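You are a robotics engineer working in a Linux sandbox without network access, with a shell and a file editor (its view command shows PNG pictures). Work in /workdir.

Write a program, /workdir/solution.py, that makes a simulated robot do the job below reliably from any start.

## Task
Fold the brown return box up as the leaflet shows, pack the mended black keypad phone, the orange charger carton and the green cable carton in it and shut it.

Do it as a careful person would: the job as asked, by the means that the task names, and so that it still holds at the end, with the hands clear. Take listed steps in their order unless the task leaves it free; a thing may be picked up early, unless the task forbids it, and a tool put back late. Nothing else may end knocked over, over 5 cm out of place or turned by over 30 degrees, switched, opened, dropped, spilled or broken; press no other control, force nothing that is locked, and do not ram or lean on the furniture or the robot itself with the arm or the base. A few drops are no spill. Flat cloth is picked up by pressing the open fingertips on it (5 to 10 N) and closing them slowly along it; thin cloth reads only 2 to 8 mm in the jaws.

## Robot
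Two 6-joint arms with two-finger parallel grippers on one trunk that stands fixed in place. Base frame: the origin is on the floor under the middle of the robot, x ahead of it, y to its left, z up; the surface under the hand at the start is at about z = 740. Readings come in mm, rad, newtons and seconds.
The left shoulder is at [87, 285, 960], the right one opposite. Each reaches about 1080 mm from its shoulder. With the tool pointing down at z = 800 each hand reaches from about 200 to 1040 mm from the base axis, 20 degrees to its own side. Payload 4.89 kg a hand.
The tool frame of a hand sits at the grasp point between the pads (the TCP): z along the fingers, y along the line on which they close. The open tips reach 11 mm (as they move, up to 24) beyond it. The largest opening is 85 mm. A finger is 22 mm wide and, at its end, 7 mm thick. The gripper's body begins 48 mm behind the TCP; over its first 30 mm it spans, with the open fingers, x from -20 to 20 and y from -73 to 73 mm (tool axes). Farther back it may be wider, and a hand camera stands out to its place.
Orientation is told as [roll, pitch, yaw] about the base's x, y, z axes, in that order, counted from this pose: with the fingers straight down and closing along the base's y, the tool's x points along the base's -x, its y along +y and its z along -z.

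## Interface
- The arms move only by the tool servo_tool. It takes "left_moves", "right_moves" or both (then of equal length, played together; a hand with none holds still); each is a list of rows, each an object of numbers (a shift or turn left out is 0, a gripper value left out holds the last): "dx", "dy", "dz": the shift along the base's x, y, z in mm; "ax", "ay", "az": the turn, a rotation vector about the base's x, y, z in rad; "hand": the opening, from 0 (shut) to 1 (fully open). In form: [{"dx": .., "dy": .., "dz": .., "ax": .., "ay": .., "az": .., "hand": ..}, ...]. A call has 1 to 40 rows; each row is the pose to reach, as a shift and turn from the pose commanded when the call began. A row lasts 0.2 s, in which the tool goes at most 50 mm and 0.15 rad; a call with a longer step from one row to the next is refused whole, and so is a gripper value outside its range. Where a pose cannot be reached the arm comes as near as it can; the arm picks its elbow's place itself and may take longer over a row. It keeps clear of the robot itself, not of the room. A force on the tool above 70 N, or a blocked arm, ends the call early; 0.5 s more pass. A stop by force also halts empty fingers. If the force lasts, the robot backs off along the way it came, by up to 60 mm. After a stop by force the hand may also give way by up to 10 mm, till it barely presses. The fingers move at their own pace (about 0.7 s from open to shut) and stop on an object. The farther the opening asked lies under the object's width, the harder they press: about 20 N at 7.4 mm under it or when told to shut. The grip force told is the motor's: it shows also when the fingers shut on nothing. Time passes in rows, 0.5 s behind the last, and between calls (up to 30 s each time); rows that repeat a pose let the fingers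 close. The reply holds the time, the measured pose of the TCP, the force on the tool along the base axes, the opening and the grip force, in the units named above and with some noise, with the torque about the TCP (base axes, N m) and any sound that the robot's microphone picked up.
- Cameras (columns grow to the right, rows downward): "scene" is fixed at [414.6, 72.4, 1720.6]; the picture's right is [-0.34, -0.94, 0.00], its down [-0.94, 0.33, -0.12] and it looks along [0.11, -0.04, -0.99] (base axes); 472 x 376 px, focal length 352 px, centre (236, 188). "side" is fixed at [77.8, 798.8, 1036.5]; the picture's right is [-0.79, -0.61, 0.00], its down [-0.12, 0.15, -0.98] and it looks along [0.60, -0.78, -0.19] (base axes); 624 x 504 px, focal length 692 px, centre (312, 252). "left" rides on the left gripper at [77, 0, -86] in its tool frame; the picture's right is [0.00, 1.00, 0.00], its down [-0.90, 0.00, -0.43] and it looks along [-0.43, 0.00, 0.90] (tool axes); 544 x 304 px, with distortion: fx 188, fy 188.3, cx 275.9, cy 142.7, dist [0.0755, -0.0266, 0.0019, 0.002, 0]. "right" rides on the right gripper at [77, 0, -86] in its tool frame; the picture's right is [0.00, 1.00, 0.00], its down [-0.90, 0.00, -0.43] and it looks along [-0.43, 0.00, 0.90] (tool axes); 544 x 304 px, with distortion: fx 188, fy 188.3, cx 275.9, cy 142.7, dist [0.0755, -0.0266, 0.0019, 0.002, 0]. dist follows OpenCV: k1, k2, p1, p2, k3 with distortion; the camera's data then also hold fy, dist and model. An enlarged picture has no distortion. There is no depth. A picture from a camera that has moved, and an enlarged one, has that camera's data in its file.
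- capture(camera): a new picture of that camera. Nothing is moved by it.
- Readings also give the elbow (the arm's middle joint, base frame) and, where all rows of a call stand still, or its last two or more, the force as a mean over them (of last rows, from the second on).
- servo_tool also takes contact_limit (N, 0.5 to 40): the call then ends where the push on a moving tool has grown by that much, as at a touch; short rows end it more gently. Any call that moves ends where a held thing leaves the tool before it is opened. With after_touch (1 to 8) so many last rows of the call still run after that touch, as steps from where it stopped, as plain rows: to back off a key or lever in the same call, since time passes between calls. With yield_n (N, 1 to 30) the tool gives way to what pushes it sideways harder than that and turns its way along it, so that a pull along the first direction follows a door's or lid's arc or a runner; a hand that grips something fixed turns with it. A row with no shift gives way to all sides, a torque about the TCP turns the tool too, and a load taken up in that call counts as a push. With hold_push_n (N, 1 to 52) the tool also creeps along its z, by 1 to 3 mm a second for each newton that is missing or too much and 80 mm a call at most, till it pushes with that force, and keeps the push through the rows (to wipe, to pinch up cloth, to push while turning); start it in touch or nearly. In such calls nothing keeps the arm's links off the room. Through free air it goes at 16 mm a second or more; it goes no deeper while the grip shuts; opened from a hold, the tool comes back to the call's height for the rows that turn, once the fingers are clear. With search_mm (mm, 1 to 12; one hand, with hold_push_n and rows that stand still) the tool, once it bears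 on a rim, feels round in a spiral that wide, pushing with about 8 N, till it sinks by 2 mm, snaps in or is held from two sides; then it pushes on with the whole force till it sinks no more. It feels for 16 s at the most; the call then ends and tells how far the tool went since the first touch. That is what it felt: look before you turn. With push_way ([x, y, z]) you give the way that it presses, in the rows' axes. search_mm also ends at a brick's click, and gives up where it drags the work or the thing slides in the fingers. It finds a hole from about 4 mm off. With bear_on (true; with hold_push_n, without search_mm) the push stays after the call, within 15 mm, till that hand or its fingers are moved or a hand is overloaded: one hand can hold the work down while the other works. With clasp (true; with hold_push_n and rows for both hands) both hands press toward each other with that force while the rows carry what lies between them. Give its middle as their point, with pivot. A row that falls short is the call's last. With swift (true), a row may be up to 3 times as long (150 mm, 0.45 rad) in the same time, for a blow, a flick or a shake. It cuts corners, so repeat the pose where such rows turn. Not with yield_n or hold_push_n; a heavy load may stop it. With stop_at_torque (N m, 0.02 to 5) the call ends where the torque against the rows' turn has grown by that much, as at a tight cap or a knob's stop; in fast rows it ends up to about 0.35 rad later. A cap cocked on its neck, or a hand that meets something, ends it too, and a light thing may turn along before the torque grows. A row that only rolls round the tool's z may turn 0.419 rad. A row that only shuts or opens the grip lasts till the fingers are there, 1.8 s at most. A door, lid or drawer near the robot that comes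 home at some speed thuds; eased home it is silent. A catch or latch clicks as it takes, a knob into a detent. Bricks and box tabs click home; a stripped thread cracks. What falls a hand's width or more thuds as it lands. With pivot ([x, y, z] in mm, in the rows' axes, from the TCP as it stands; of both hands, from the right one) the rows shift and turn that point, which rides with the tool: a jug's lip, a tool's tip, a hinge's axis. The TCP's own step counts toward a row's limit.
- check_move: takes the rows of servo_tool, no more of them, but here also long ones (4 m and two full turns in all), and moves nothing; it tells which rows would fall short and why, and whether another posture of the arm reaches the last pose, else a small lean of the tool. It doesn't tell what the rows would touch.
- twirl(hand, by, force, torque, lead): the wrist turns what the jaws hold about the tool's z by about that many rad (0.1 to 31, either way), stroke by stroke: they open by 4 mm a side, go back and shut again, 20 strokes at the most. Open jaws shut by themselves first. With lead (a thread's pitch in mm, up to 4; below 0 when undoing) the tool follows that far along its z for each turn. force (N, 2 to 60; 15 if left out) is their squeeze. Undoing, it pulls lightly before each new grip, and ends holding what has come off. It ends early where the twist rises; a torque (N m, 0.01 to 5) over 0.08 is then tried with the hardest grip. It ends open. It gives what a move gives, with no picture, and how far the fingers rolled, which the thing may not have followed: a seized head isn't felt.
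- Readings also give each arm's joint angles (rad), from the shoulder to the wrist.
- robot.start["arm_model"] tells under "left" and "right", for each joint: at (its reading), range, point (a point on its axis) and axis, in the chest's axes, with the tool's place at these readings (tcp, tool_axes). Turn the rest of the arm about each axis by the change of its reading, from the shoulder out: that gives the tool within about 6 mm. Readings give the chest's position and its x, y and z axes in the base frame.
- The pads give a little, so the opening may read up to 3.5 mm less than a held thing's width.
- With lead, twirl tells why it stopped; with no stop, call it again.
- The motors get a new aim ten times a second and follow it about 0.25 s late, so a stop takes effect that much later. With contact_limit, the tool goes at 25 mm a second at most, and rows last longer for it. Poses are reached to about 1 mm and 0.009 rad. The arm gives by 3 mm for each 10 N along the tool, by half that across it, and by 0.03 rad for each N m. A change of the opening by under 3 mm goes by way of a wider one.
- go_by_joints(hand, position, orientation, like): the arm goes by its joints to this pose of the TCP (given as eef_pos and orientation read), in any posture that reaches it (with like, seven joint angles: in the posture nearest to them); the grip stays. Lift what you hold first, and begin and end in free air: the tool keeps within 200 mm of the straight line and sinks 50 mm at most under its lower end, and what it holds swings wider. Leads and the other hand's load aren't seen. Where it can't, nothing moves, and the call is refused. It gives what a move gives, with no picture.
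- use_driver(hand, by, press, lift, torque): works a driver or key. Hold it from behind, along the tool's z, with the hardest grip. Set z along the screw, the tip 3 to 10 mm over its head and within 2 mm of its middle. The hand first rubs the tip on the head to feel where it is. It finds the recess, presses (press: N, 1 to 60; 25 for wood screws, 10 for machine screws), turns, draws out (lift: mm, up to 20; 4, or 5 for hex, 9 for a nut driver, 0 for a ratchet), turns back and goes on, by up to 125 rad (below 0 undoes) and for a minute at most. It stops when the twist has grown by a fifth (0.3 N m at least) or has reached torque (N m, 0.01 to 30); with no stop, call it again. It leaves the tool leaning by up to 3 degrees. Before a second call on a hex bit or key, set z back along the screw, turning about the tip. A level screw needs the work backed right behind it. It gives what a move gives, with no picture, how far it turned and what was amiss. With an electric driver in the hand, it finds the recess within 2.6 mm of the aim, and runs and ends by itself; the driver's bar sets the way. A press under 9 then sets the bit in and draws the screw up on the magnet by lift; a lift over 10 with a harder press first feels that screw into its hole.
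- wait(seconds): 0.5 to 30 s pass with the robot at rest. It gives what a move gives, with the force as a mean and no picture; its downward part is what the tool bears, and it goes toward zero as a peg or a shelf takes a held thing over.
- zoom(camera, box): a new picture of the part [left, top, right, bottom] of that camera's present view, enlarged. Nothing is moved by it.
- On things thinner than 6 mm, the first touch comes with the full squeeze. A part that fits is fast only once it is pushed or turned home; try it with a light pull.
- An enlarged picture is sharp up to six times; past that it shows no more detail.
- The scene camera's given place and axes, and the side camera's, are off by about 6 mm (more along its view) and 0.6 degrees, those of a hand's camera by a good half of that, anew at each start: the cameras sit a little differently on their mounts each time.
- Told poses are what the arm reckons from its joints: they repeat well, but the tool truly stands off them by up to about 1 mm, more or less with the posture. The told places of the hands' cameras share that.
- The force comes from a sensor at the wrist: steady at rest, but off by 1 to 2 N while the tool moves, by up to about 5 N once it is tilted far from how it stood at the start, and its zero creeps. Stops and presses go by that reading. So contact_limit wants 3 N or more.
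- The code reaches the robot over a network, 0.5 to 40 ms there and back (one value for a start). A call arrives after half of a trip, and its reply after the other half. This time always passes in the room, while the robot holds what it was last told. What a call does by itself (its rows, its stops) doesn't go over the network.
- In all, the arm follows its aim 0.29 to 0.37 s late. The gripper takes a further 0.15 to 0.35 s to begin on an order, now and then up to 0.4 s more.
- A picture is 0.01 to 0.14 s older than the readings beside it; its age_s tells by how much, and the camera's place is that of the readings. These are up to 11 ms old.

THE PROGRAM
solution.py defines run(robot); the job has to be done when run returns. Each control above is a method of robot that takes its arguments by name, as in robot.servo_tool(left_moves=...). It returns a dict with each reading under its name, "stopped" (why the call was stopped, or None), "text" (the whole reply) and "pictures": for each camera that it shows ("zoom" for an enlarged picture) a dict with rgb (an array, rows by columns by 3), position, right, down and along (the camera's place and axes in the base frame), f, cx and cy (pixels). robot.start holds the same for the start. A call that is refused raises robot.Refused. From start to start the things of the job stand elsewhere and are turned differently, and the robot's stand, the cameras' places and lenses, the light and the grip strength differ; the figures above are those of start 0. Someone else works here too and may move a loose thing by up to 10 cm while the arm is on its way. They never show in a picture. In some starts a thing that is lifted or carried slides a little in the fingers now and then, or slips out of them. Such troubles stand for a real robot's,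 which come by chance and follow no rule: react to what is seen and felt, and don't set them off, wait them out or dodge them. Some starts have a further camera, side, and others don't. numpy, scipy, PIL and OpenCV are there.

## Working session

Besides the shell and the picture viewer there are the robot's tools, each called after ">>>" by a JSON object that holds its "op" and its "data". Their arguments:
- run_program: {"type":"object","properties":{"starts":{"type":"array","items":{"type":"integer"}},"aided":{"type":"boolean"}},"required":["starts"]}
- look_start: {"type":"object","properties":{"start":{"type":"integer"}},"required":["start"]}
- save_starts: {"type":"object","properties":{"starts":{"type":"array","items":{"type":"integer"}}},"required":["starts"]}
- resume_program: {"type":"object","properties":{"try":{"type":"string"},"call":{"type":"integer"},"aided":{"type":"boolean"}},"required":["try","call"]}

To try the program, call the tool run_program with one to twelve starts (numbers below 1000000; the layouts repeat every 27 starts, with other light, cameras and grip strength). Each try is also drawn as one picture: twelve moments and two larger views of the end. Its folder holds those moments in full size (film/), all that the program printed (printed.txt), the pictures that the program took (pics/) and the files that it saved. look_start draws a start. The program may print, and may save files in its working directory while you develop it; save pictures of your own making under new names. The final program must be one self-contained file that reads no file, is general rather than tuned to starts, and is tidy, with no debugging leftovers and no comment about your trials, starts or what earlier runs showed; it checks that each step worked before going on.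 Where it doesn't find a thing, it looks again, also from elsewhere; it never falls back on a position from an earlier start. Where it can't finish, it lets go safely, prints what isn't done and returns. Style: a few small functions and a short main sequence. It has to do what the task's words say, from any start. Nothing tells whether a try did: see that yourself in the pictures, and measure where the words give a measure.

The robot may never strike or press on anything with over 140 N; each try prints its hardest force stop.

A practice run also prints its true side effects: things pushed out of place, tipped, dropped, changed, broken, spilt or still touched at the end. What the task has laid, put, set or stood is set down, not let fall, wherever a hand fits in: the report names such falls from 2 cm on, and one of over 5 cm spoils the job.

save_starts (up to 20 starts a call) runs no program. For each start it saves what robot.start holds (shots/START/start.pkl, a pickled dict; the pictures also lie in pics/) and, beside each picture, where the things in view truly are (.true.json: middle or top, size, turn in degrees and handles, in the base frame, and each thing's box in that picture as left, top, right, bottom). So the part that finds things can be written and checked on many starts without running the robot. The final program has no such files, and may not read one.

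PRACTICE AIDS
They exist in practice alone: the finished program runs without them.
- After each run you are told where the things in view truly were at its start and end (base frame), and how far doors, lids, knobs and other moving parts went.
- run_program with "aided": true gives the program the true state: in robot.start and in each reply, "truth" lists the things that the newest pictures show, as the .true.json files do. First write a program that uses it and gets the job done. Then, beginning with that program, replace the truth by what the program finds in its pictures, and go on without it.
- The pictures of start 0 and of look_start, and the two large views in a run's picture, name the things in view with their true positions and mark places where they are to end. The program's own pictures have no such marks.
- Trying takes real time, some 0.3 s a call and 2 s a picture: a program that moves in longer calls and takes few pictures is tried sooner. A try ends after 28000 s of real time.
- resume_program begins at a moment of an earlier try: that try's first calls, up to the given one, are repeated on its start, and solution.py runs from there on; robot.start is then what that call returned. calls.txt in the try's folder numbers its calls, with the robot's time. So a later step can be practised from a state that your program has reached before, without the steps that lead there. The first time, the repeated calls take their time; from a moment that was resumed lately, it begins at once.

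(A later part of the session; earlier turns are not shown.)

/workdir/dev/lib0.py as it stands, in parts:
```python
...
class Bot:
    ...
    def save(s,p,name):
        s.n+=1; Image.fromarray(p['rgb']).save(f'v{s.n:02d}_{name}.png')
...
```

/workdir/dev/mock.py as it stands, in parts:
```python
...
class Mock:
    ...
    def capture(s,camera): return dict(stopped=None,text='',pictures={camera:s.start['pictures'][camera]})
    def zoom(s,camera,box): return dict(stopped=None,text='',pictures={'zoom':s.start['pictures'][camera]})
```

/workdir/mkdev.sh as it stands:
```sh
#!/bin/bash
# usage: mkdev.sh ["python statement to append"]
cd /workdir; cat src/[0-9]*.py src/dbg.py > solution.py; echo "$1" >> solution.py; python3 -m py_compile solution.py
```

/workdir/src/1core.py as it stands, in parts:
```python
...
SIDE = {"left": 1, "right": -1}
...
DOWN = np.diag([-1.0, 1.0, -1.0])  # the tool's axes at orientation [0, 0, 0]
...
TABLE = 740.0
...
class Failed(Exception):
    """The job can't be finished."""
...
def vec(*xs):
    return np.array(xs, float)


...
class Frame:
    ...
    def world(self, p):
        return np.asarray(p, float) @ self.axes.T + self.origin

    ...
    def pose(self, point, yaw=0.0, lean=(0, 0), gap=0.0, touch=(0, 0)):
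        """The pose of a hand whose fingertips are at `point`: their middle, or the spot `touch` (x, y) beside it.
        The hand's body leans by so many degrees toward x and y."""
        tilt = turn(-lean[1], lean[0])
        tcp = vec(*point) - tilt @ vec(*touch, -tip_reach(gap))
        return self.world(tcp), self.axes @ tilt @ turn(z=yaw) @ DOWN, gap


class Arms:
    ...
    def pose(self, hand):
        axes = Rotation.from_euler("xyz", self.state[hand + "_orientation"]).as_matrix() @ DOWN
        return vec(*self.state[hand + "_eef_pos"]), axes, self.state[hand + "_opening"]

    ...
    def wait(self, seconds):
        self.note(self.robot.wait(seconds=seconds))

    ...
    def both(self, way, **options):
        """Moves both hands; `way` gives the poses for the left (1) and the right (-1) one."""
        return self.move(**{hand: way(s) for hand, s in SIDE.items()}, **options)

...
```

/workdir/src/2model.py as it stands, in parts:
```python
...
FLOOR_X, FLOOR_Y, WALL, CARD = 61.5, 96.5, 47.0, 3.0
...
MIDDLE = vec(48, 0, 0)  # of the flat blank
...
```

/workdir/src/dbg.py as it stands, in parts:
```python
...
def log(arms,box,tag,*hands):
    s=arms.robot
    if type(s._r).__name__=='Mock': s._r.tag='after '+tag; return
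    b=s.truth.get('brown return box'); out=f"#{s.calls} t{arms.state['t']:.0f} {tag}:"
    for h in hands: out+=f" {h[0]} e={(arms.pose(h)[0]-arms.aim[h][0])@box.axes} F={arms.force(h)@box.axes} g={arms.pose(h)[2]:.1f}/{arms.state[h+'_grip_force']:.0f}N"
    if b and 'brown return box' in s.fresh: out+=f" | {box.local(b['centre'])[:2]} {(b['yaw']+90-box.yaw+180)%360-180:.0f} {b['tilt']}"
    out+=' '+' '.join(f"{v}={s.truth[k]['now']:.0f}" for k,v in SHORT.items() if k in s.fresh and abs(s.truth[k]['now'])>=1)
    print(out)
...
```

```bash
cd /workdir && for r in runs/06[0-4]_* runs/05[0-9]_*; do [ -f $r/log.txt ] && grep -H "squeezed\|carried" $r/log.txt | sed 's/runs.//; s/.log.txt//' | cut -c1-200; done | tail -90
```

```text
064_start16:#47 t67 squeezed: l e=[-0.2  2.4  0.6] F=[1.1 8.1 4.9] g=0.0/23N r e=[ 0.  -2.3  0.7] F=[-0.1 -9.5  1.6] g=0.0/24N | [-0.8 -0.1] -0 0 
064_start16:#48 t71 carried: l e=[0.1 2.4 0. ] F=[-0.2  7.8  0.6] g=0.0/22N r e=[-0.7 -2.4 -0.1] F=[ 0.6 -7.1  1.5] g=0.0/25N | [-1.  0.] 0 0 
064_start18:#25 t30 squeezed: l e=[-0.2  2.1  0.4] F=[0.5 7.6 0. ] g=0.0/22N r e=[-0.2 -2.8  0.6] F=[-0.4 -8.5  3.6] g=0.0/30N | [-2.2 -0.4] 0 0 
064_start18:#26 t32 carried: l e=[0.3 2.1 0.3] F=[-0.3  7.9 -0.1] g=0.0/21N r e=[-0.3 -2.4 -0.3] F=[-0.6 -8.7  1.3] g=0.0/30N | [-1.  0.] 0 0 LS=1
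064_start21:#36 t48 squeezed: l e=[0.3 2.  0.5] F=[0.2 9.4 3.2] g=0.0/34N r e=[-0.7 -2.5  0.2] F=[-1.2 -7.5  2.3] g=0.0/36N | [ 0.8 -0.5] -0 0 
064_start21:#37 t51 carried: l e=[-0.1  2.2  0. ] F=[0.3 8.  0.9] g=0.0/34N r e=[-0.5 -2.7 -0.3] F=[ 0.  -7.1  0.5] g=0.0/35N | [ 1. -1.] 0 0 
064_start22:#36 t49 squeezed: l e=[0.1 2.5 0.5] F=[-1.8  7.7  0.1] g=0.0/21N r e=[ 0.2 -2.9  0.4] F=[-0.5 -9.3  3.5] g=0.0/30N | [-1.  0.] 0 0 
064_start22:#37 t52 carried: l e=[-0.1  2.3  0.6] F=[-0.7  7.5  0.1] g=0.0/21N r e=[-0.2 -2.7 -0.5] F=[ 0.4 -7.2  1.1] g=0.0/30N | [-1.  0.] 0 0 LS=1
064_start25:#47 t68 squeezed: l e=[-0.1  2.8  0.3] F=[-1.5 10.6  5.8] g=0.0/24N r e=[-1.  -2.7 -0.2] F=[-0.8 -8.4 -0.3] g=0.0/21N | [-0.2  0.5] -1 0 
064_start25:#48 t73 carried: l e=[0.3 0.2 1.5] F=[-0.6  2.1  2.9] g=0.0/25N r e=[-0.3 -0.4  1.4] F=[ 1.1 -2.1  2.5] g=0.0/22N | [ 1. -2.] 0 0 
064_start26:#36 t51 squeezed: l e=[-0.4  2.   0.5] F=[0.3 8.  3.7] g=0.0/28N r e=[ 0.6 -2.9  0.8] F=[-0.  -6.6  1.5] g=0.0/25N | [0.4 0.1] 0 0 
064_start26:#37 t55 carried: l e=[0.3 2.5 0.4] F=[-0.4  7.1  0.2] g=0.0/28N r e=[ 0.3 -2.1  0. ] F=[-1.  -8.1  2.2] g=0.0/25N | [0. 0.] 0 0 
064_start3:#36 t48 squeezed: l e=[ 0.4 -2.8  0.6] F=[ 0.2 -7.2  2.1] g=0.0/34N r e=[0.4 1.7 0.5] F=[-0.8  8.3  4.6] g=0.0/36N | [-0.7 -0.2] -0 0 
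064_start3:#37 t53 carried: l e=[-0.2 -1.8  0.9] F=[-0.1 -7.1  0.3] g=0.0/34N r e=[0.3 3.3 0. ] F=[-0.2  6.8  0.7] g=0.0/36N | [-1.3  0.5] 0 0 RS=1
064_start3:#48 t72 squeezed: l e=[-0.2  2.9  0.7] F=[0.5 8.2 4. ] g=0.0/36N r e=[-0.2 -2.1  0.7] F=[-0.5 -7.5  1.3] g=0.0/34N | [-0.2  0.4] 0 0 
064_start3:#49 t76 carried: l e=[-0.1 -0.2  2.5] F=[-1.7  0.7  6.6] g=0.0/36N r e=[-0.9  0.   2.4] F=[ 0.3 -0.3  3.9] g=0.0/34N | [-2. -6.] 10 0 
064_start3:#60 t91 squeezed: l e=[-0.2  2.6  0.5] F=[1.  6.3 0.7] g=0.0/36N r e=[ 0.1 -2.2  0.6] F=[-0.5 -9.1  3.9] g=0.0/37N | [0.3 0.2] 0 0 
064_start3:#61 t93 carried: l e=[0.1 2.5 0.7] F=[-0.1  7.8 -0.5] g=0.0/36N r e=[-0.8 -1.9 -0.2] F=[ 0.5 -8.4  1.1] g=0.0/37N | [0. 0.] 0 0 
064_start6:#25 t28 squeezed: l e=[-0.4  2.1  0.3] F=[-0.9  9.1  4.1] g=0.0/32N r e=[-0.  -2.9  0.3] F=[ 0.8 -9.1  2. ] g=0.0/31N | [ 0.4 -0.1] -0 0 
064_start6:#26 t30 carried: l e=[-0.6  1.8  0.1] F=[-0.1  9.1  0.8] g=0.0/32N r e=[-0.5 -2.6 -0.6] F=[ 0.1 -9.7  1. ] g=0.0/31N | [0. 0.] 0 0 
064_start8:#36 t49 squeezed: l e=[-0.7  2.9  1.4] F=[0.7 7.3 0.1] g=0.0/17N r e=[-0.5 -2.6  0.2] F=[-0.2 -9.2  3. ] g=0.0/15N | [-0.1 -0.3] 0 0 
064_start8:#37 t54 carried: l e=[0.6 0.5 2.2] F=[-2.2  1.5  6. ] g=0.0/17N r e=[ 0.4 -0.3 -0.3] F=[-0.3 -3.4  0.7] g=0.0/15N | [1. 3.] 0 0 LBE=1
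064_start8:#48 t68 squeezed: l e=[-0.3  3.1  0.3] F=[0.5 7.9 0.7] g=0.0/15N r e=[ 0.1 -2.   0.5] F=[-0.1 -9.4  1.2] g=0.0/18N | [0.6 0.2] -0 0 LBE=1
064_start8:#49 t70 carried: l e=[0.2 2.6 0. ] F=[0.5 9.3 0.2] g=0.0/15N r e=[ 0.4 -2.6 -0.4] F=[ 0.5 -8.5  0.9] g=0.0/16N | [1. 0.] 0 0 LS=1 LBE=1
064_start9:#25 t30 squeezed: l e=[-0.6  2.3  0.3] F=[-0.3  7.8  0.3] g=0.0/22N r e=[ 0.2 -2.1  1.1] F=[-0.2 -8.6  5.2] g=0.0/31N | [-0.6 -0.1] 0 0 
064_start9:#26 t32 carried: l e=[-0.4  2.2  0. ] F=[-0.3  7.4  0.3] g=0.0/23N r e=[-0.2 -2.4  0. ] F=[-1.  -6.8  1.4] g=0.0/30N | [-1.  0.] 0 0 
051_start19:#24 t29 squeezed: l e=[0.1 2.  0.3] F=[-0.5  9.   0.4] g=0.0/22N r e=[ 0.1 -2.8  0.4] F=[-0.1 -7.9  1.1] g=0.0/22N | [-0.7 -0.5] 0 0 
051_start19:#25 t31 carried: l e=[0.2 2.  0.4] F=[0.4 8.2 0.7] g=0.0/22N r e=[ 0.1 -2.6 -0.2] F=[-0.5 -8.5  0.6] g=0.0/23N | [0. 0.] 0 0 LS=1
051_start24:#24 t28 squeezed: l e=[0.2 2.1 0.7] F=[ 0.1  7.  -0.6] g=0.0/31N r e=[ 0.2 -2.8  0.4] F=[-0.8 -9.8  4.4] g=0.0/33N | [ 1.3 -0.4] 0 0 
051_start24:#25 t31 carried: l e=[0.3 2.1 0. ] F=[-0.2  8.8  0. ] g=0.0/31N r e=[ 0.  -2.3 -0.3] F=[-0.4 -8.1  1.7] g=0.0/33N | [1. 0.] 0 0 
051_start8:#35 t51 squeezed: l e=[-0.8  2.6  0.9] F=[ 0.2  6.6 -0.6] g=0.0/15N r e=[-0.1 -2.9  0.3] F=[ 0.7 -9.9  5.5] g=0.0/15N | [ 0.9 -0.7] 0 0 
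051_start8:#36 t55 carried: l e=[-0.1  0.1  2.3] F=[-2.9  1.4  5.2] g=0.0/11N r e=[0.  0.2 2.1] F=[-1.7 -0.6  4.9] g=0.0/11N | [27. -3.] -25 0 
051_start8:#46 t71 squeezed: l e=[-0.   2.6  0.5] F=[0.2 8.9 0. ] g=0.0/15N r e=[-0.3 -2.6  0.3] F=[ -0.8 -10.    2.7] g=0.0/16N | [ 1.  -0.7] 0 0 
051_start8:#47 t74 carried: l e=[-0.3  2.5 -0.2] F=[0.8 7.8 0.4] g=0.0/15N r e=[ 0.2 -2.8 -0.7] F=[-0.4 -7.7  1.6] g=0.0/16N | [1. 0.] 0 0 
051_start9:#24 t29 squeezed: l e=[-0.2  2.   0.2] F=[-0.7  7.1  0.5] g=0.0/22N r e=[ 0.6 -2.5  0.9] F=[ 0.2 -7.7  4.1] g=0.0/30N | [-0.6 -0.1] 0 0 
051_start9:#25 t32 carried: l e=[-0.5  1.9 -0.3] F=[0.1 6.8 0.1] g=0.0/22N r e=[-0.1 -2.3  0. ] F=[-1.9 -6.8  3. ] g=0.0/30N | [-1. -1.] 0 0 
054_start10:#25 t33 squeezed: l e=[-0.1 -2.2  0.8] F=[-0.3 -6.6  0. ] g=0.0/22N r e=[0.2 3.  1.5] F=[-0.3  9.7  5.4] g=0.0/20N | [-0.1  0.2] 0 0 
054_start10:#26 t36 carried: l e=[-0.5 -2.4  1.8] F=[-0.3 -7.1  0.4] g=0.0/22N r e=[-0.2  2.3  0.6] F=[-1.2  7.7  2.4] g=0.0/20N | [-0.9 -0. ] 0 0 RS=2
054_start10:#37 t55 squeezed: l e=[-0.5  2.4  0.4] F=[1.4 7.3 4. ] g=0.0/19N r e=[-0.1 -3.2  1.8] F=[ 0.1 -7.8  2.5] g=0.0/22N | [ 0.6 -0.5] 0 0 RS=1
054_start10:#38 t60 carried: l e=[ 0.1 -0.3  2.1] F=[-1.1 -0.2  5.5] g=0.0/17N r e=[0.5 0.2 3.2] F=[ 1.  -1.6  7.3] g=0.0/17N | [-13. -12.] 16 0 
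054_start10:#49 t76 squeezed: l e=[0.3 1.9 0.6] F=[-0.5  7.6 -0.1] g=0.0/21N r e=[ 0.5 -3.   1.4] F=[ -0.5 -10.5   7.2] g=0.0/22N | [ 1.3 -0.5] -0 0 
054_start10:#50 t78 carried: l e=[0.4 2.5 0.1] F=[-0.8  8.1  0.4] g=0.0/22N r e=[ 0.2 -2.8  0.4] F=[ 0.  -8.   4.1] g=0.0/22N | [1. 0.] 0 0 
054_start14:#36 t52 squeezed: l e=[-0.4  1.8  0.3] F=[-0.7  9.1  4.9] g=0.0/36N r e=[-0.5 -3.   1. ] F=[-0.5 -9.   2.1] g=0.0/33N | [0.3 0.2] -0 0 
054_start14:#37 t56 carried: l e=[ 0.1  1.9 -0.4] F=[-0.2  7.7  0.3] g=0.0/35N r e=[-0.6 -2.8 -0.2] F=[-1.7 -7.5  2.7] g=0.0/33N | [0. 0.] 0 0 
054_start15:#25 t30 squeezed: l e=[-0.2  2.5  0.1] F=[-0.2  8.2  0.6] g=0.0/23N r e=[ 0.2 -2.8  0.6] F=[-0.1 -8.3  0.2] g=0.0/21N | [-0.2 -0.7] -0 0 
054_start15:#26 t33 carried: l e=[0.4 2.  0.1] F=[-0.1  8.2  0.5] g=0.0/24N r e=[ 0.2 -2.7 -0.1] F=[-0.5 -7.4  0.5] g=0.0/22N | [1. 0.] 0 0 LS=1
054_start19:#25 t32 squeezed: l e=[0.  2.3 0.3] F=[-0.3  9.3  0. ] g=0.0/22N r e=[ 0.4 -2.4  0.4] F=[-0.4 -8.6  1.6] g=0.0/23N | [-0.8  0.6] -0 0 
054_start19:#26 t35 carried: l e=[-0.1  2.   0.4] F=[0.3 8.3 0.8] g=0.0/22N r e=[-0.1 -2.6 -0.1] F=[-0.8 -7.8  0.2] g=0.0/22N | [-1.  0.] 0 0 LS=1
054_start20:#47 t70 squeezed: l e=[-0.2 -2.2  0.4] F=[ 0.1 -6.1  0. ] g=0.0/22N r e=[-0.4  2.5  0.8] F=[-2.   7.4  5. ] g=0.0/21N | [ 0.2 -0. ] -0 0 
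054_start20:#48 t74 carried: l e=[ 0.1 -2.8  1.4] F=[ 0.7 -6.8 -0.4] g=0.0/22N r e=[0.  2.5 0. ] F=[-0.1  7.2  1.5] g=0.0/21N | [ 1.  -0.2] -0 0 RS=1
054_start20:#59 t93 squeezed: l e=[0.1 2.1 0.5] F=[1.4 8.3 3.4] g=0.0/23N r e=[-0.3 -2.4  0.8] F=[ 1.4 -9.2  2.4] g=0.0/22N | [ 0.  -0.7] -0 0 RS=1
054_start20:#60 t98 carried: l e=[0.8 2.3 0.7] F=[-0.7  5.6 -0.2] g=0.0/22N r e=[-0.5 -2.7 -0.3] F=[ 0.4 -6.1  2.4] g=0.0/22N | [0. 0.] 0 0 
054_start23:#36 t52 squeezed: l e=[-0.  -2.1  0.6] F=[-0.2 -7.3  1.3] g=0.0/26N r e=[-0.1  2.8  1.1] F=[-1.2  9.3  5.1] g=0.0/21N | [0.4 0.6] -0 0 
054_start23:#37 t56 carried: l e=[-0.5 -2.   1.3] F=[ 0.6 -6.4 -0.3] g=0.0/26N r e=[0.4 2.9 0. ] F=[0.3 6.8 1.9] g=0.0/22N | [0.1 0.5] -0 0 
054_start23:#48 t76 squeezed: l e=[-0.6  3.   0.5] F=[-0.2  7.8  2.8] g=0.0/24N r e=[-0.7 -2.6  0.9] F=[ 0.9 -8.7  2.1] g=0.0/22N | [0.5 0.6] -0 0 
054_start23:#49 t80 carried: l e=[0.1 2.5 0.1] F=[0.1 6.8 0.2] g=0.0/24N r e=[-0.7 -2.7  0. ] F=[-1.1 -7.4  3.1] g=0.0/21N | [1. 0.] 0 1 
055_start0:#36 t50 squeezed: l e=[-0.   2.5  0.6] F=[0.1 7.5 2.9] g=0.0/16N r e=[-0.3 -2.9  0.6] F=[-0.7 -7.5  0.9] g=0.0/15N | [ 0.8 -0.8] -0 0 
055_start0:#37 t53 carried: l e=[0.8 2.3 0. ] F=[0.1 7.6 0. ] g=0.0/16N r e=[ 0.1 -2.7  0.5] F=[-0.5 -8.8  0.3] g=0.0/14N | [2. 0.] 0 0 
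055_start1:#36 t50 squeezed: l e=[0.1 2.  0.7] F=[-0.4  7.6  4. ] g=0.0/16N r e=[-0.  -2.6  0.5] F=[-0.1 -6.7  1.1] g=0.0/17N | [ 0.9 -0.8] 0 0 
055_start1:#37 t53 carried: l e=[0.7 2.3 0.4] F=[0.2 7.8 0.4] g=0.0/15N r e=[-0.4 -2.5 -0.8] F=[-1.3 -7.1  0.2] g=0.0/17N | [1. 0.] 0 0 
055_start11:#25 t31 squeezed: l e=[0.1 1.9 0.5] F=[-0.9  7.   0.3] g=0.0/16N r e=[ 0.1 -3.1  0.5] F=[-0.6 -8.9  3.8] g=0.0/16N | [ 0.4 -0.1] -0 0 
055_start11:#26 t34 carried: l e=[-0.3  0.3 -0.2] F=[ 0.   0.1 -0.1] g=0.0/16N r e=[-0.8  0.6  2.3] F=[-0.3  1.7  4.7] g=0.0/10N | [ 18. -59.] -19 0 LS=1
055_start11:#37 t52 squeezed: l e=[0.2 2.5 0.2] F=[0.2 6.5 0.4] g=0.0/15N r e=[-0.5 -2.9  0.2] F=[-0.9 -8.   4.1] g=0.0/14N | [ 1.  -0.3] 1 0 
055_start11:#38 t54 carried: l e=[-0.4  2.4 -0.5] F=[-0.5  7.8  0.3] g=0.0/15N r e=[-0.8 -3.  -0.2] F=[ 0.3 -7.   0.3] g=0.0/14N | [1. 0.] 0 0 
055_start12:#36 t54 squeezed: l e=[-0.  -2.3  0.8] F=[ 0.5 -7.6  1.3] g=0.0/32N r e=[0.3 1.3 2.2] F=[-0.3  4.6  7.6] g=0.0/28N | [-0.4  0.8] 0 0 
055_start12:#37 t57 carried: l e=[-0.1 -0.4  2.5] F=[0.9 2.  6.5] g=0.0/31N r e=[-0.2 -0.3  1.9] F=[-0.6  0.8  4.9] g=0.0/29N | [-8.  -0.5] 29 0 
055_start12:#48 t78 squeezed: l e=[-0.2 -2.6  0.7] F=[ 0.5 -8.   1.6] g=0.0/31N r e=[-0.   2.7  0. ] F=[0.3 8.3 3.3] g=0.0/22N | [-0.3 -0.5] 0 0 
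055_start12:#49 t81 carried: l e=[ 0.5 -2.3  1.1] F=[ 0.2 -7.6  0.6] g=0.0/31N r e=[-0.2  2.7  0.3] F=[0.4 8.2 1.2] g=0.0/22N | [-0.4 -0.1] 1 0 LS=1 RS=1
055_start12:#60 t101 squeezed: l e=[-0.2  2.4  0.6] F=[0.4 7.9 4.4] g=0.0/31N r e=[-0.4 -2.3  1. ] F=[ 0.4 -6.5 -0.1] g=0.0/28N | [-0.3 -0.1] 1 0 
055_start12:#61 t105 carried: l e=[ 0.8  2.6 -0.3] F=[-0.4  7.5  1.1] g=0.0/31N r e=[-0.4 -2.3  0.1] F=[ 0.5 -6.8  1.9] g=0.0/28N | [-1.  0.] 0 1 RS=1
055_start13:#36 t48 squeezed: l e=[0.1 2.6 0.7] F=[-0.   7.2  0.9] g=0.0/20N r e=[ 0.4 -2.6  0.8] F=[ 0.6 -8.8  4.7] g=0.0/16N | [ 1.2 -0.5] 0 0 
055_start13:#37 t51 carried: l e=[-0.2  2.4  0.3] F=[0.2 7.8 0.6] g=0.0/20N r e=[ 0.1 -2.5 -0.2] F=[-0.9 -8.1  1.9] g=0.0/17N | [1. 0.] 0 0 
055_start15:#25 t30 squeezed: l e=[0.1 2.  0.3] F=[-0.1  9.1  0.4] g=0.0/24N r e=[ 0.2 -2.6  0.5] F=[-0.6 -8.4  1.1] g=0.0/18N | [-0.3 -0.7] -0 0 
055_start15:#26 t32 carried: l e=[0.2 2.4 0.2] F=[-0.2  8.3  0.1] g=0.0/24N r e=[ 0.2 -2.6 -0.2] F=[-0.1 -7.6  0.3] g=0.0/19N | [0. 0.] 0 0 LS=1
055_start17:#44 t57 squeezed: l e=[-0.1 -2.1  0.2] F=[-0.4 -7.8  0.9] g=0.0/28N r e=[-0.5  3.2  0.4] F=[0.6 7.8 3. ] g=0.0/28N | [-0.5  0.3] 0 0 
055_start17:#45 t61 carried: l e=[ 0.1 -0.3  1.6] F=[ 0.6 -1.9  3.3] g=0.0/28N r e=[-0.6  0.2  2.3] F=[-1.6 -0.5  5.3] g=0.0/28N | [-0.8  1.8] -0 0 
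055_start17:#56 t80 squeezed: l e=[-0.4  2.5  0.9] F=[ 0.1  8.6 -0.4] g=0.0/25N r e=[-0.1 -2.1  0.5] F=[ 0.1 -9.7  3.5] g=0.0/19N | [-0.2 -0.1] -0 0 
055_start17:#57 t85 carried: l e=[0.  0.4 1.6] F=[-0.4  0.3  3.6] g=0.0/25N r e=[ 0.9 -0.3  2.2] F=[-2.8 -0.8  6.6] g=0.0/26N | [-3. 11.] -16 0 
055_start17:#68 t100 squeezed: l e=[0.2 2.6 0.6] F=[-0.1  7.6 -0.2] g=0.0/28N r e=[ 1.2 -2.2  0.6] F=[ 0.2 -8.4  4.2] g=0.0/21N | [1.4 0.1] 0 0 
055_start17:#69 t103 carried: l e=[0.8 2.5 0.4] F=[0.1 7.5 0. ] g=0.0/28N r e=[ 1.  -2.3 -0.3] F=[-0.4 -6.3  2. ] g=0.0/21N | [1. 0.] 0 0 LS=1
055_start2:#36 t50 squeezed: l e=[-0.6  2.2  0.7] F=[0.5 9.  4. ] g=0.0/33N r e=[-0.1 -2.7  0.5] F=[-0.1 -8.7  3.2] g=0.0/29N | [-2.1  0. ] 1 0 
055_start2:#37 t53 carried: l e=[-0.5  2.5 -0.1] F=[0.1 8.8 0.6] g=0.0/33N r e=[-0.5 -2.  -0.6] F=[-0.1 -8.7  0.5] g=0.0/30N | [-2.  0.] 0 0 
055_start4:#25 t31 squeezed: l e=[-0.3  2.2  0.7] F=[-0.3  8.4  3.1] g=0.0/26N r e=[ 0.5 -2.8  0.6] F=[ 1.2 -9.5  5. ] g=0.0/27N | [-1.  -0.5] -1 0 
055_start4:#26 t34 carried: l e=[-0.1  2.5 -0.3] F=[0.1 8.9 1.6] g=0.0/26N r e=[ 0.3 -2.6 -0.4] F=[ 0.3 -8.6  0.9] g=0.0/26N | [-1.  0.] 0 0 
055_start5:#25 t31 squeezed: l e=[-0.4  2.3  0.3] F=[1.  9.3 5.6] g=0.0/24N r e=[-0.6 -2.7  0.9] F=[-0.6 -6.7  2.7] g=0.0/34N | [-0.4 -0.4] -0 0 
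055_start5:#26 t34 carried: l e=[-0.1  1.5 -0.6] F=[0.2 7.4 1.5] g=0.0/24N r e=[-0.3 -2.6 -0.2] F=[-0.5 -7.7  2.4] g=0.0/33N | [ 0. -1.] 0 0 
055_start6:#25 t30 squeezed: l e=[-0.8  1.8  0.4] F=[0.1 8.7 0.9] g=0.0/33N r e=[ 0.  -3.1  0.4] F=[ 0.5 -9.4  1.7] g=0.0/30N | [ 0.3 -0.9] -0 0 
055_start6:#26 t32 carried: l e=[-0.1  1.8  0.4] F=[0.1 8.8 0.7] g=0.0/33N r e=[ 0.  -2.6 -0.3] F=[-0.1 -9.5  0.7] g=0.0/31N | [1. 0.] 0 0 LS=1
055_start7:#36 t50 squeezed: l e=[0.5 2.2 0.8] F=[-1.1  7.7 -0.5] g=0.0/32N r e=[-0.2 -2.8  0.5] F=[-0.1 -8.8  3.7] g=0.0/30N | [-0.5 -0. ] 0 0 
055_start7:#37 t52 carried: l e=[0.2 0.2 2.1] F=[-1.7  0.9  5.4] g=0.0/31N r e=[-0.3 -0.1  1.8] F=[ 0.7 -0.9  3.8] g=0.0/30N | [0. 2.] 0 0 
```

```bash
cd /workdir && cat > dev/c1.py <<'EOF'
LAST=-1
def carry_blank(scene, way, flip):
    arms, box = scene.arms, scene.box
    def at(frame, s, clear, z, lean=0):
        point = (38, flip * s * (FLOOR_Y + WALL + clear), z)
        return frame.pose(point, 90 - 90 * flip, (0, lean*flip*s), touch=(0, -7 * flip * s))
    def aside(frame, s):
        return vec(at(frame, s, 0, 0)[0][0], frame.world(MIDDLE)[1] + 140 * s, TABLE + 160), DOWN, 0
    def L(tag):
        arms.wait(0.5); log(arms, box, tag, 'left', 'right')
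    arms.both(lambda s: [aside(box, s)])
    arms.both(lambda s: [at(box, s, 10, 80)])
    arms.both(lambda s: [at(box, s, 10, 6)]); L('z6')
    for z in (2,1,0,-1,-2,-3):
        arms.both(lambda s: [at(box, s, 10, z)], speed=6); L(f'z{z}')
    for z in (-1.5,-0.5,0.5):
        arms.both(lambda s: [at(box, s, 10, z)], speed=6)
        for c in (1,-1,-2.5,-4.5,-6.5):
            arms.both(lambda s: [at(box, s, c, z)], speed=15); L(f'z{z} c{c}')
        if z==-0.5:
            for h in SIDE:
                p=arms.robot.capture(camera=h)['pictures'][h]; d=arms.pose(h)[0]+vec(0,0,-22)-p['position']; x=p['cx']+p['f']*(d@p['right'])/(d@p['along']); y=p['cy']+p['f']*(d@p['down'])/(d@p['along'])
                Image.fromarray(arms.robot.zoom(camera=h,box=[int(x-45),int(y-25),int(x+45),int(y+25)])['pictures']['zoom']['rgb']).save(f'v_{h}.png')
        arms.both(lambda s: [at(box, s, 10, z)], speed=25)
    raise Failed('dev')
EOF
./mkdev.sh "$(cat dev/c1.py)"
```

```text
(no output)
```

>>> {"op": "run_program", "data": {"starts": [44,62], "aided": true}}

```text
start 44: the program ran to its end; ended at 98 s after 88 calls; force stops 0; side effects: none; picture: runs/068_start44/film.png
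truly, at the start (base frame, mm): brown return box middle [559.0, 204.0, 741.0], turned 116.0 degrees; mended black keypad phone middle [458.0, -139.0, 748.0], turned -157.0 degrees; brown return box inside top [558.0, 203.0, 743.0], turned 116.0 degrees; orange charger carton middle [546.0, -104.0, 752.0], turned 174.0 degrees; green cable carton middle [667.0, -9.0, 749.0], turned 17.0 degrees; brown return box right front ear middle [586.0, 350.0, 741.0], turned to -0.0 degrees (shut 90.0, open 0.0); brown return box right side middle [507.0, 312.0, 741.0], turned to 0.0 degrees (shut 90.0, open 0.0); brown return box wall top middle [660.0, 253.0, 741.0], turned to -0.0 degrees (shut 90.0, open 0.0); brown return box inner wall middle [684.0, 264.0, 741.0], turned to 0.0 degrees (shut 90.0, open 0.0); brown return box front wall middle [636.0, 241.0, 741.0], turned to -0.0 degrees (shut 90.0, open 0.0); brown return box right back ear middle [431.0, 275.0, 741.0], turned to 0.0 degrees (shut 90.0, open 0.0); brown return box left lid wing middle [456.0, 32.0, 741.0], turned to 0.0 degrees (shut 90.0, open 0.0); brown return box left back ear middle [535.0, 59.0, 741.0], turned to 0.0 degrees (shut 90.0, open 0.0); teal port panel middle [657.0, 637.0, 760.0], turned -90.0 degrees; yellow polishing cloth middle [453.0, -372.0, 760.0], its own corners [[527.0, -321.0, 741.0], [510.0, -414.0, 743.0], [388.0, -448.0, 741.0], [474.0, -309.0, 750.0]], 24% lying open; brown return box back wall middle [483.0, 167.0, 741.0], turned to -0.0 degrees (shut 90.0, open 0.0)
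truly, at the end (base frame, mm): brown return box middle [562.0, 199.0, 742.0], turned 116.0 degrees; mended black keypad phone middle [458.0, -139.0, 748.0], turned -157.0 degrees; brown return box inside top [560.0, 198.0, 743.0], turned 116.0 degrees; orange charger carton middle [546.0, -104.0, 752.0], turned 174.0 degrees; green cable carton middle [703.0, -48.0, 749.0], turned -46.0 degrees; brown return box left side middle [614.0, 91.0, 742.0], turned to -0.2 degrees (shut 90.0, open 0.0); brown return box left back ear middle [538.0, 54.0, 742.0], turned to 0.1 degrees (shut 90.0, open 0.0); brown return box right side middle [509.0, 307.0, 742.0], turned to -0.1 degrees (shut 90.0, open 0.0); brown return box right back ear middle [433.0, 270.0, 742.0], turned to 0.1 degrees (shut 90.0, open 0.0); brown return box left front ear middle [693.0, 129.0, 742.0], turned to 0.0 degrees (shut 90.0, open 0.0); brown return box right front ear middle [588.0, 345.0, 742.0], turned to 0.0 degrees (shut 90.0, open 0.0); brown return box left lid wing middle [458.0, 28.0, 742.0], turned to 0.0 degrees (shut 90.0, open 0.0); brown return box right lid wing middle [363.0, 224.0, 742.0], turned to 0.0 degrees (shut 90.0, open 0.0); brown return box back wall middle [485.0, 162.0, 742.0], turned to -0.0 degrees (shut 90.0, open 0.0); brown return box front wall middle [638.0, 236.0, 742.0], turned to -0.0 degrees (shut 90.0, open 0.0); brown return box lid middle [413.0, 127.0, 742.0], turned to 0.0 degrees (shut 90.0, open 0.0)
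truly, parts that move: brown return box right front ear turns from 90 (shut) to 0 (open) degrees: -0 at the start, -0 to -0 on the way, 0 at the end; brown return box right side turns from 90 (shut) to 0 (open) degrees: 0 at the start, -0.1 to 0 on the way, -0.1 at the end; brown return box wall top turns from 90 (shut) to 0 (open) degrees: -0 at the start, -0 to -0 on the way, -0 at the end; brown return box inner wall turns from 90 (shut) to 0 (open) degrees: 0 at the start, 0 to 0 on the way, 0 at the end; brown return box front wall turns from 90 (shut) to 0 (open) degrees: -0 at the start, -0 to -0 on the way, -0 at the end; brown return box right back ear turns from 90 (shut) to 0 (open) degrees: 0 at the start, 0 to 0.1 on the way, 0.1 at the end; brown return box left lid wing turns from 90 (shut) to 0 (open) degrees: 0 at the start, 0 to 0 on the way, 0 at the end; brown return box left back ear turns from 90 (shut) to 0 (open) degrees: 0 at the start, 0 to 0.1 on the way, 0.1 at the end

start 62: the program ran to its end; ended at 101 s after 88 calls; force stops 0; side effects: none; picture: runs/068_start62/film.png
truly, at the start (base frame, mm): brown return box middle [627.0, 10.0, 741.0], turned -156.0 degrees; mended black keypad phone middle [471.0, -195.0, 748.0], turned -172.0 degrees; brown return box inside top [627.0, 9.0, 743.0], turned -156.0 degrees; orange charger carton middle [565.0, -313.0, 752.0], turned -147.0 degrees; green cable carton middle [684.0, -317.0, 749.0], turned 14.0 degrees; brown return box inner wall middle [571.0, 137.0, 741.0], turned to -0.0 degrees (shut 90.0, open 0.0); brown return box wall top middle [582.0, 113.0, 741.0], turned to -0.0 degrees (shut 90.0, open 0.0); brown return box front wall middle [592.0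, 89.0, 741.0], turned to -0.0 degrees (shut 90.0, open 0.0); brown return box left front ear middle [701.0, 139.0, 741.0], turned to -0.0 degrees (shut 90.0, open 0.0); brown return box right front ear middle [482.0, 42.0, 741.0], turned to -0.0 degrees (shut 90.0, open 0.0); brown return box left side middle [737.0, 59.0, 741.0], turned to 0.0 degrees (shut 90.0, open 0.0); brown return box right side middle [516.0, -38.0, 741.0], turned to 0.0 degrees (shut 90.0, open 0.0); green bench cloth middle [724.0, -526.0, 765.0], its own corners [[644.0, -511.0, 755.0], [642.0, -586.0, 745.0], [688.0, -568.0, 767.0], [749.0, -416.0, 741.0]], 22% lying open; yellow polishing cloth middle [503.0, -522.0, 760.0], its own corners [[578.0, -471.0, 741.0], [560.0, -563.0, 743.0], [438.0, -597.0, 741.0], [525.0, -459.0, 750.0]], 24% lying open; brown return box back wall middle [661.0, -68.0, 741.0], turned to -0.0 degrees (shut 90.0, open 0.0); brown return box left back ear middle [770.0, -19.0, 741.0], turned to 0.0 degrees (shut 90.0, open 0.0)
truly, at the end (base frame, mm): brown return box middle [642.0, 17.0, 742.0], turned -156.0 degrees; mended black keypad phone middle [469.0, -202.0, 748.0], turned -90.0 degrees; brown return box inside top [643.0, 15.0, 743.0], turned -156.0 degrees; orange charger carton middle [565.0, -313.0, 752.0], turned -147.0 degrees; green cable carton middle [684.0, -317.0, 749.0], turned 14.0 degrees; brown return box left side middle [752.0, 65.0, 742.0], turned to -0.0 degrees (shut 90.0, open 0.0); brown return box left back ear middle [786.0, -13.0, 742.0], turned to 0.1 degrees (shut 90.0, open 0.0); brown return box right side middle [532.0, -32.0, 742.0], turned to 0.0 degrees (shut 90.0, open 0.0); brown return box right back ear middle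 [566.0, -109.0, 742.0], turned to 0.0 degrees (shut 90.0, open 0.0); brown return box left front ear middle [716.0, 145.0, 742.0], turned to 0.0 degrees (shut 90.0, open 0.0); brown return box left lid wing middle [810.0, -93.0, 742.0], turned to 0.0 degrees (shut 90.0, open 0.0); brown return box right front ear middle [497.0, 48.0, 742.0], turned to 0.0 degrees (shut 90.0, open 0.0); brown return box right lid wing middle [610.0, -181.0, 741.0], turned to 0.0 degrees (shut 90.0, open 0.0); box folding leaflet middle [937.0, -74.0, 873.0], turned -74.0 degrees; brown return box back wall middle [676.0, -61.0, 742.0], turned to -0.0 degrees (shut 90.0, open 0.0); brown return box front wall middle [607.0, 95.0, 742.0], turned to 0.0 degrees (shut 90.0, open 0.0)
truly, parts that move: brown return box inner wall turns from 90 (shut) to 0 (open) degrees: -0 at the start, -0 to -0 on the way, -0 at the end; brown return box wall top turns from 90 (shut) to 0 (open) degrees: -0 at the start, -0 to -0 on the way, -0 at the end; brown return box front wall turns from 90 (shut) to 0 (open) degrees: -0 at the start, -0 to -0 on the way, 0 at the end; brown return box left front ear turns from 90 (shut) to 0 (open) degrees: -0 at the start, -0 to -0 on the way, 0 at the end; brown return box right front ear turns from 90 (shut) to 0 (open) degrees: -0 at the start, -0 to -0 on the way, 0 at the end; brown return box left side turns from 90 (shut) to 0 (open) degrees: 0 at the start, -0.1 to 0.2 on the way, -0 at the end; brown return box right side turns from 90 (shut) to 0 (open) degrees: 0 at the start, 0 to 0 on the way, 0 at the end; brown return box back wall turns from 90 (shut) to 0 (open) degrees: -0 at the start, -0 to -0 on the way, -0 at the end
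```

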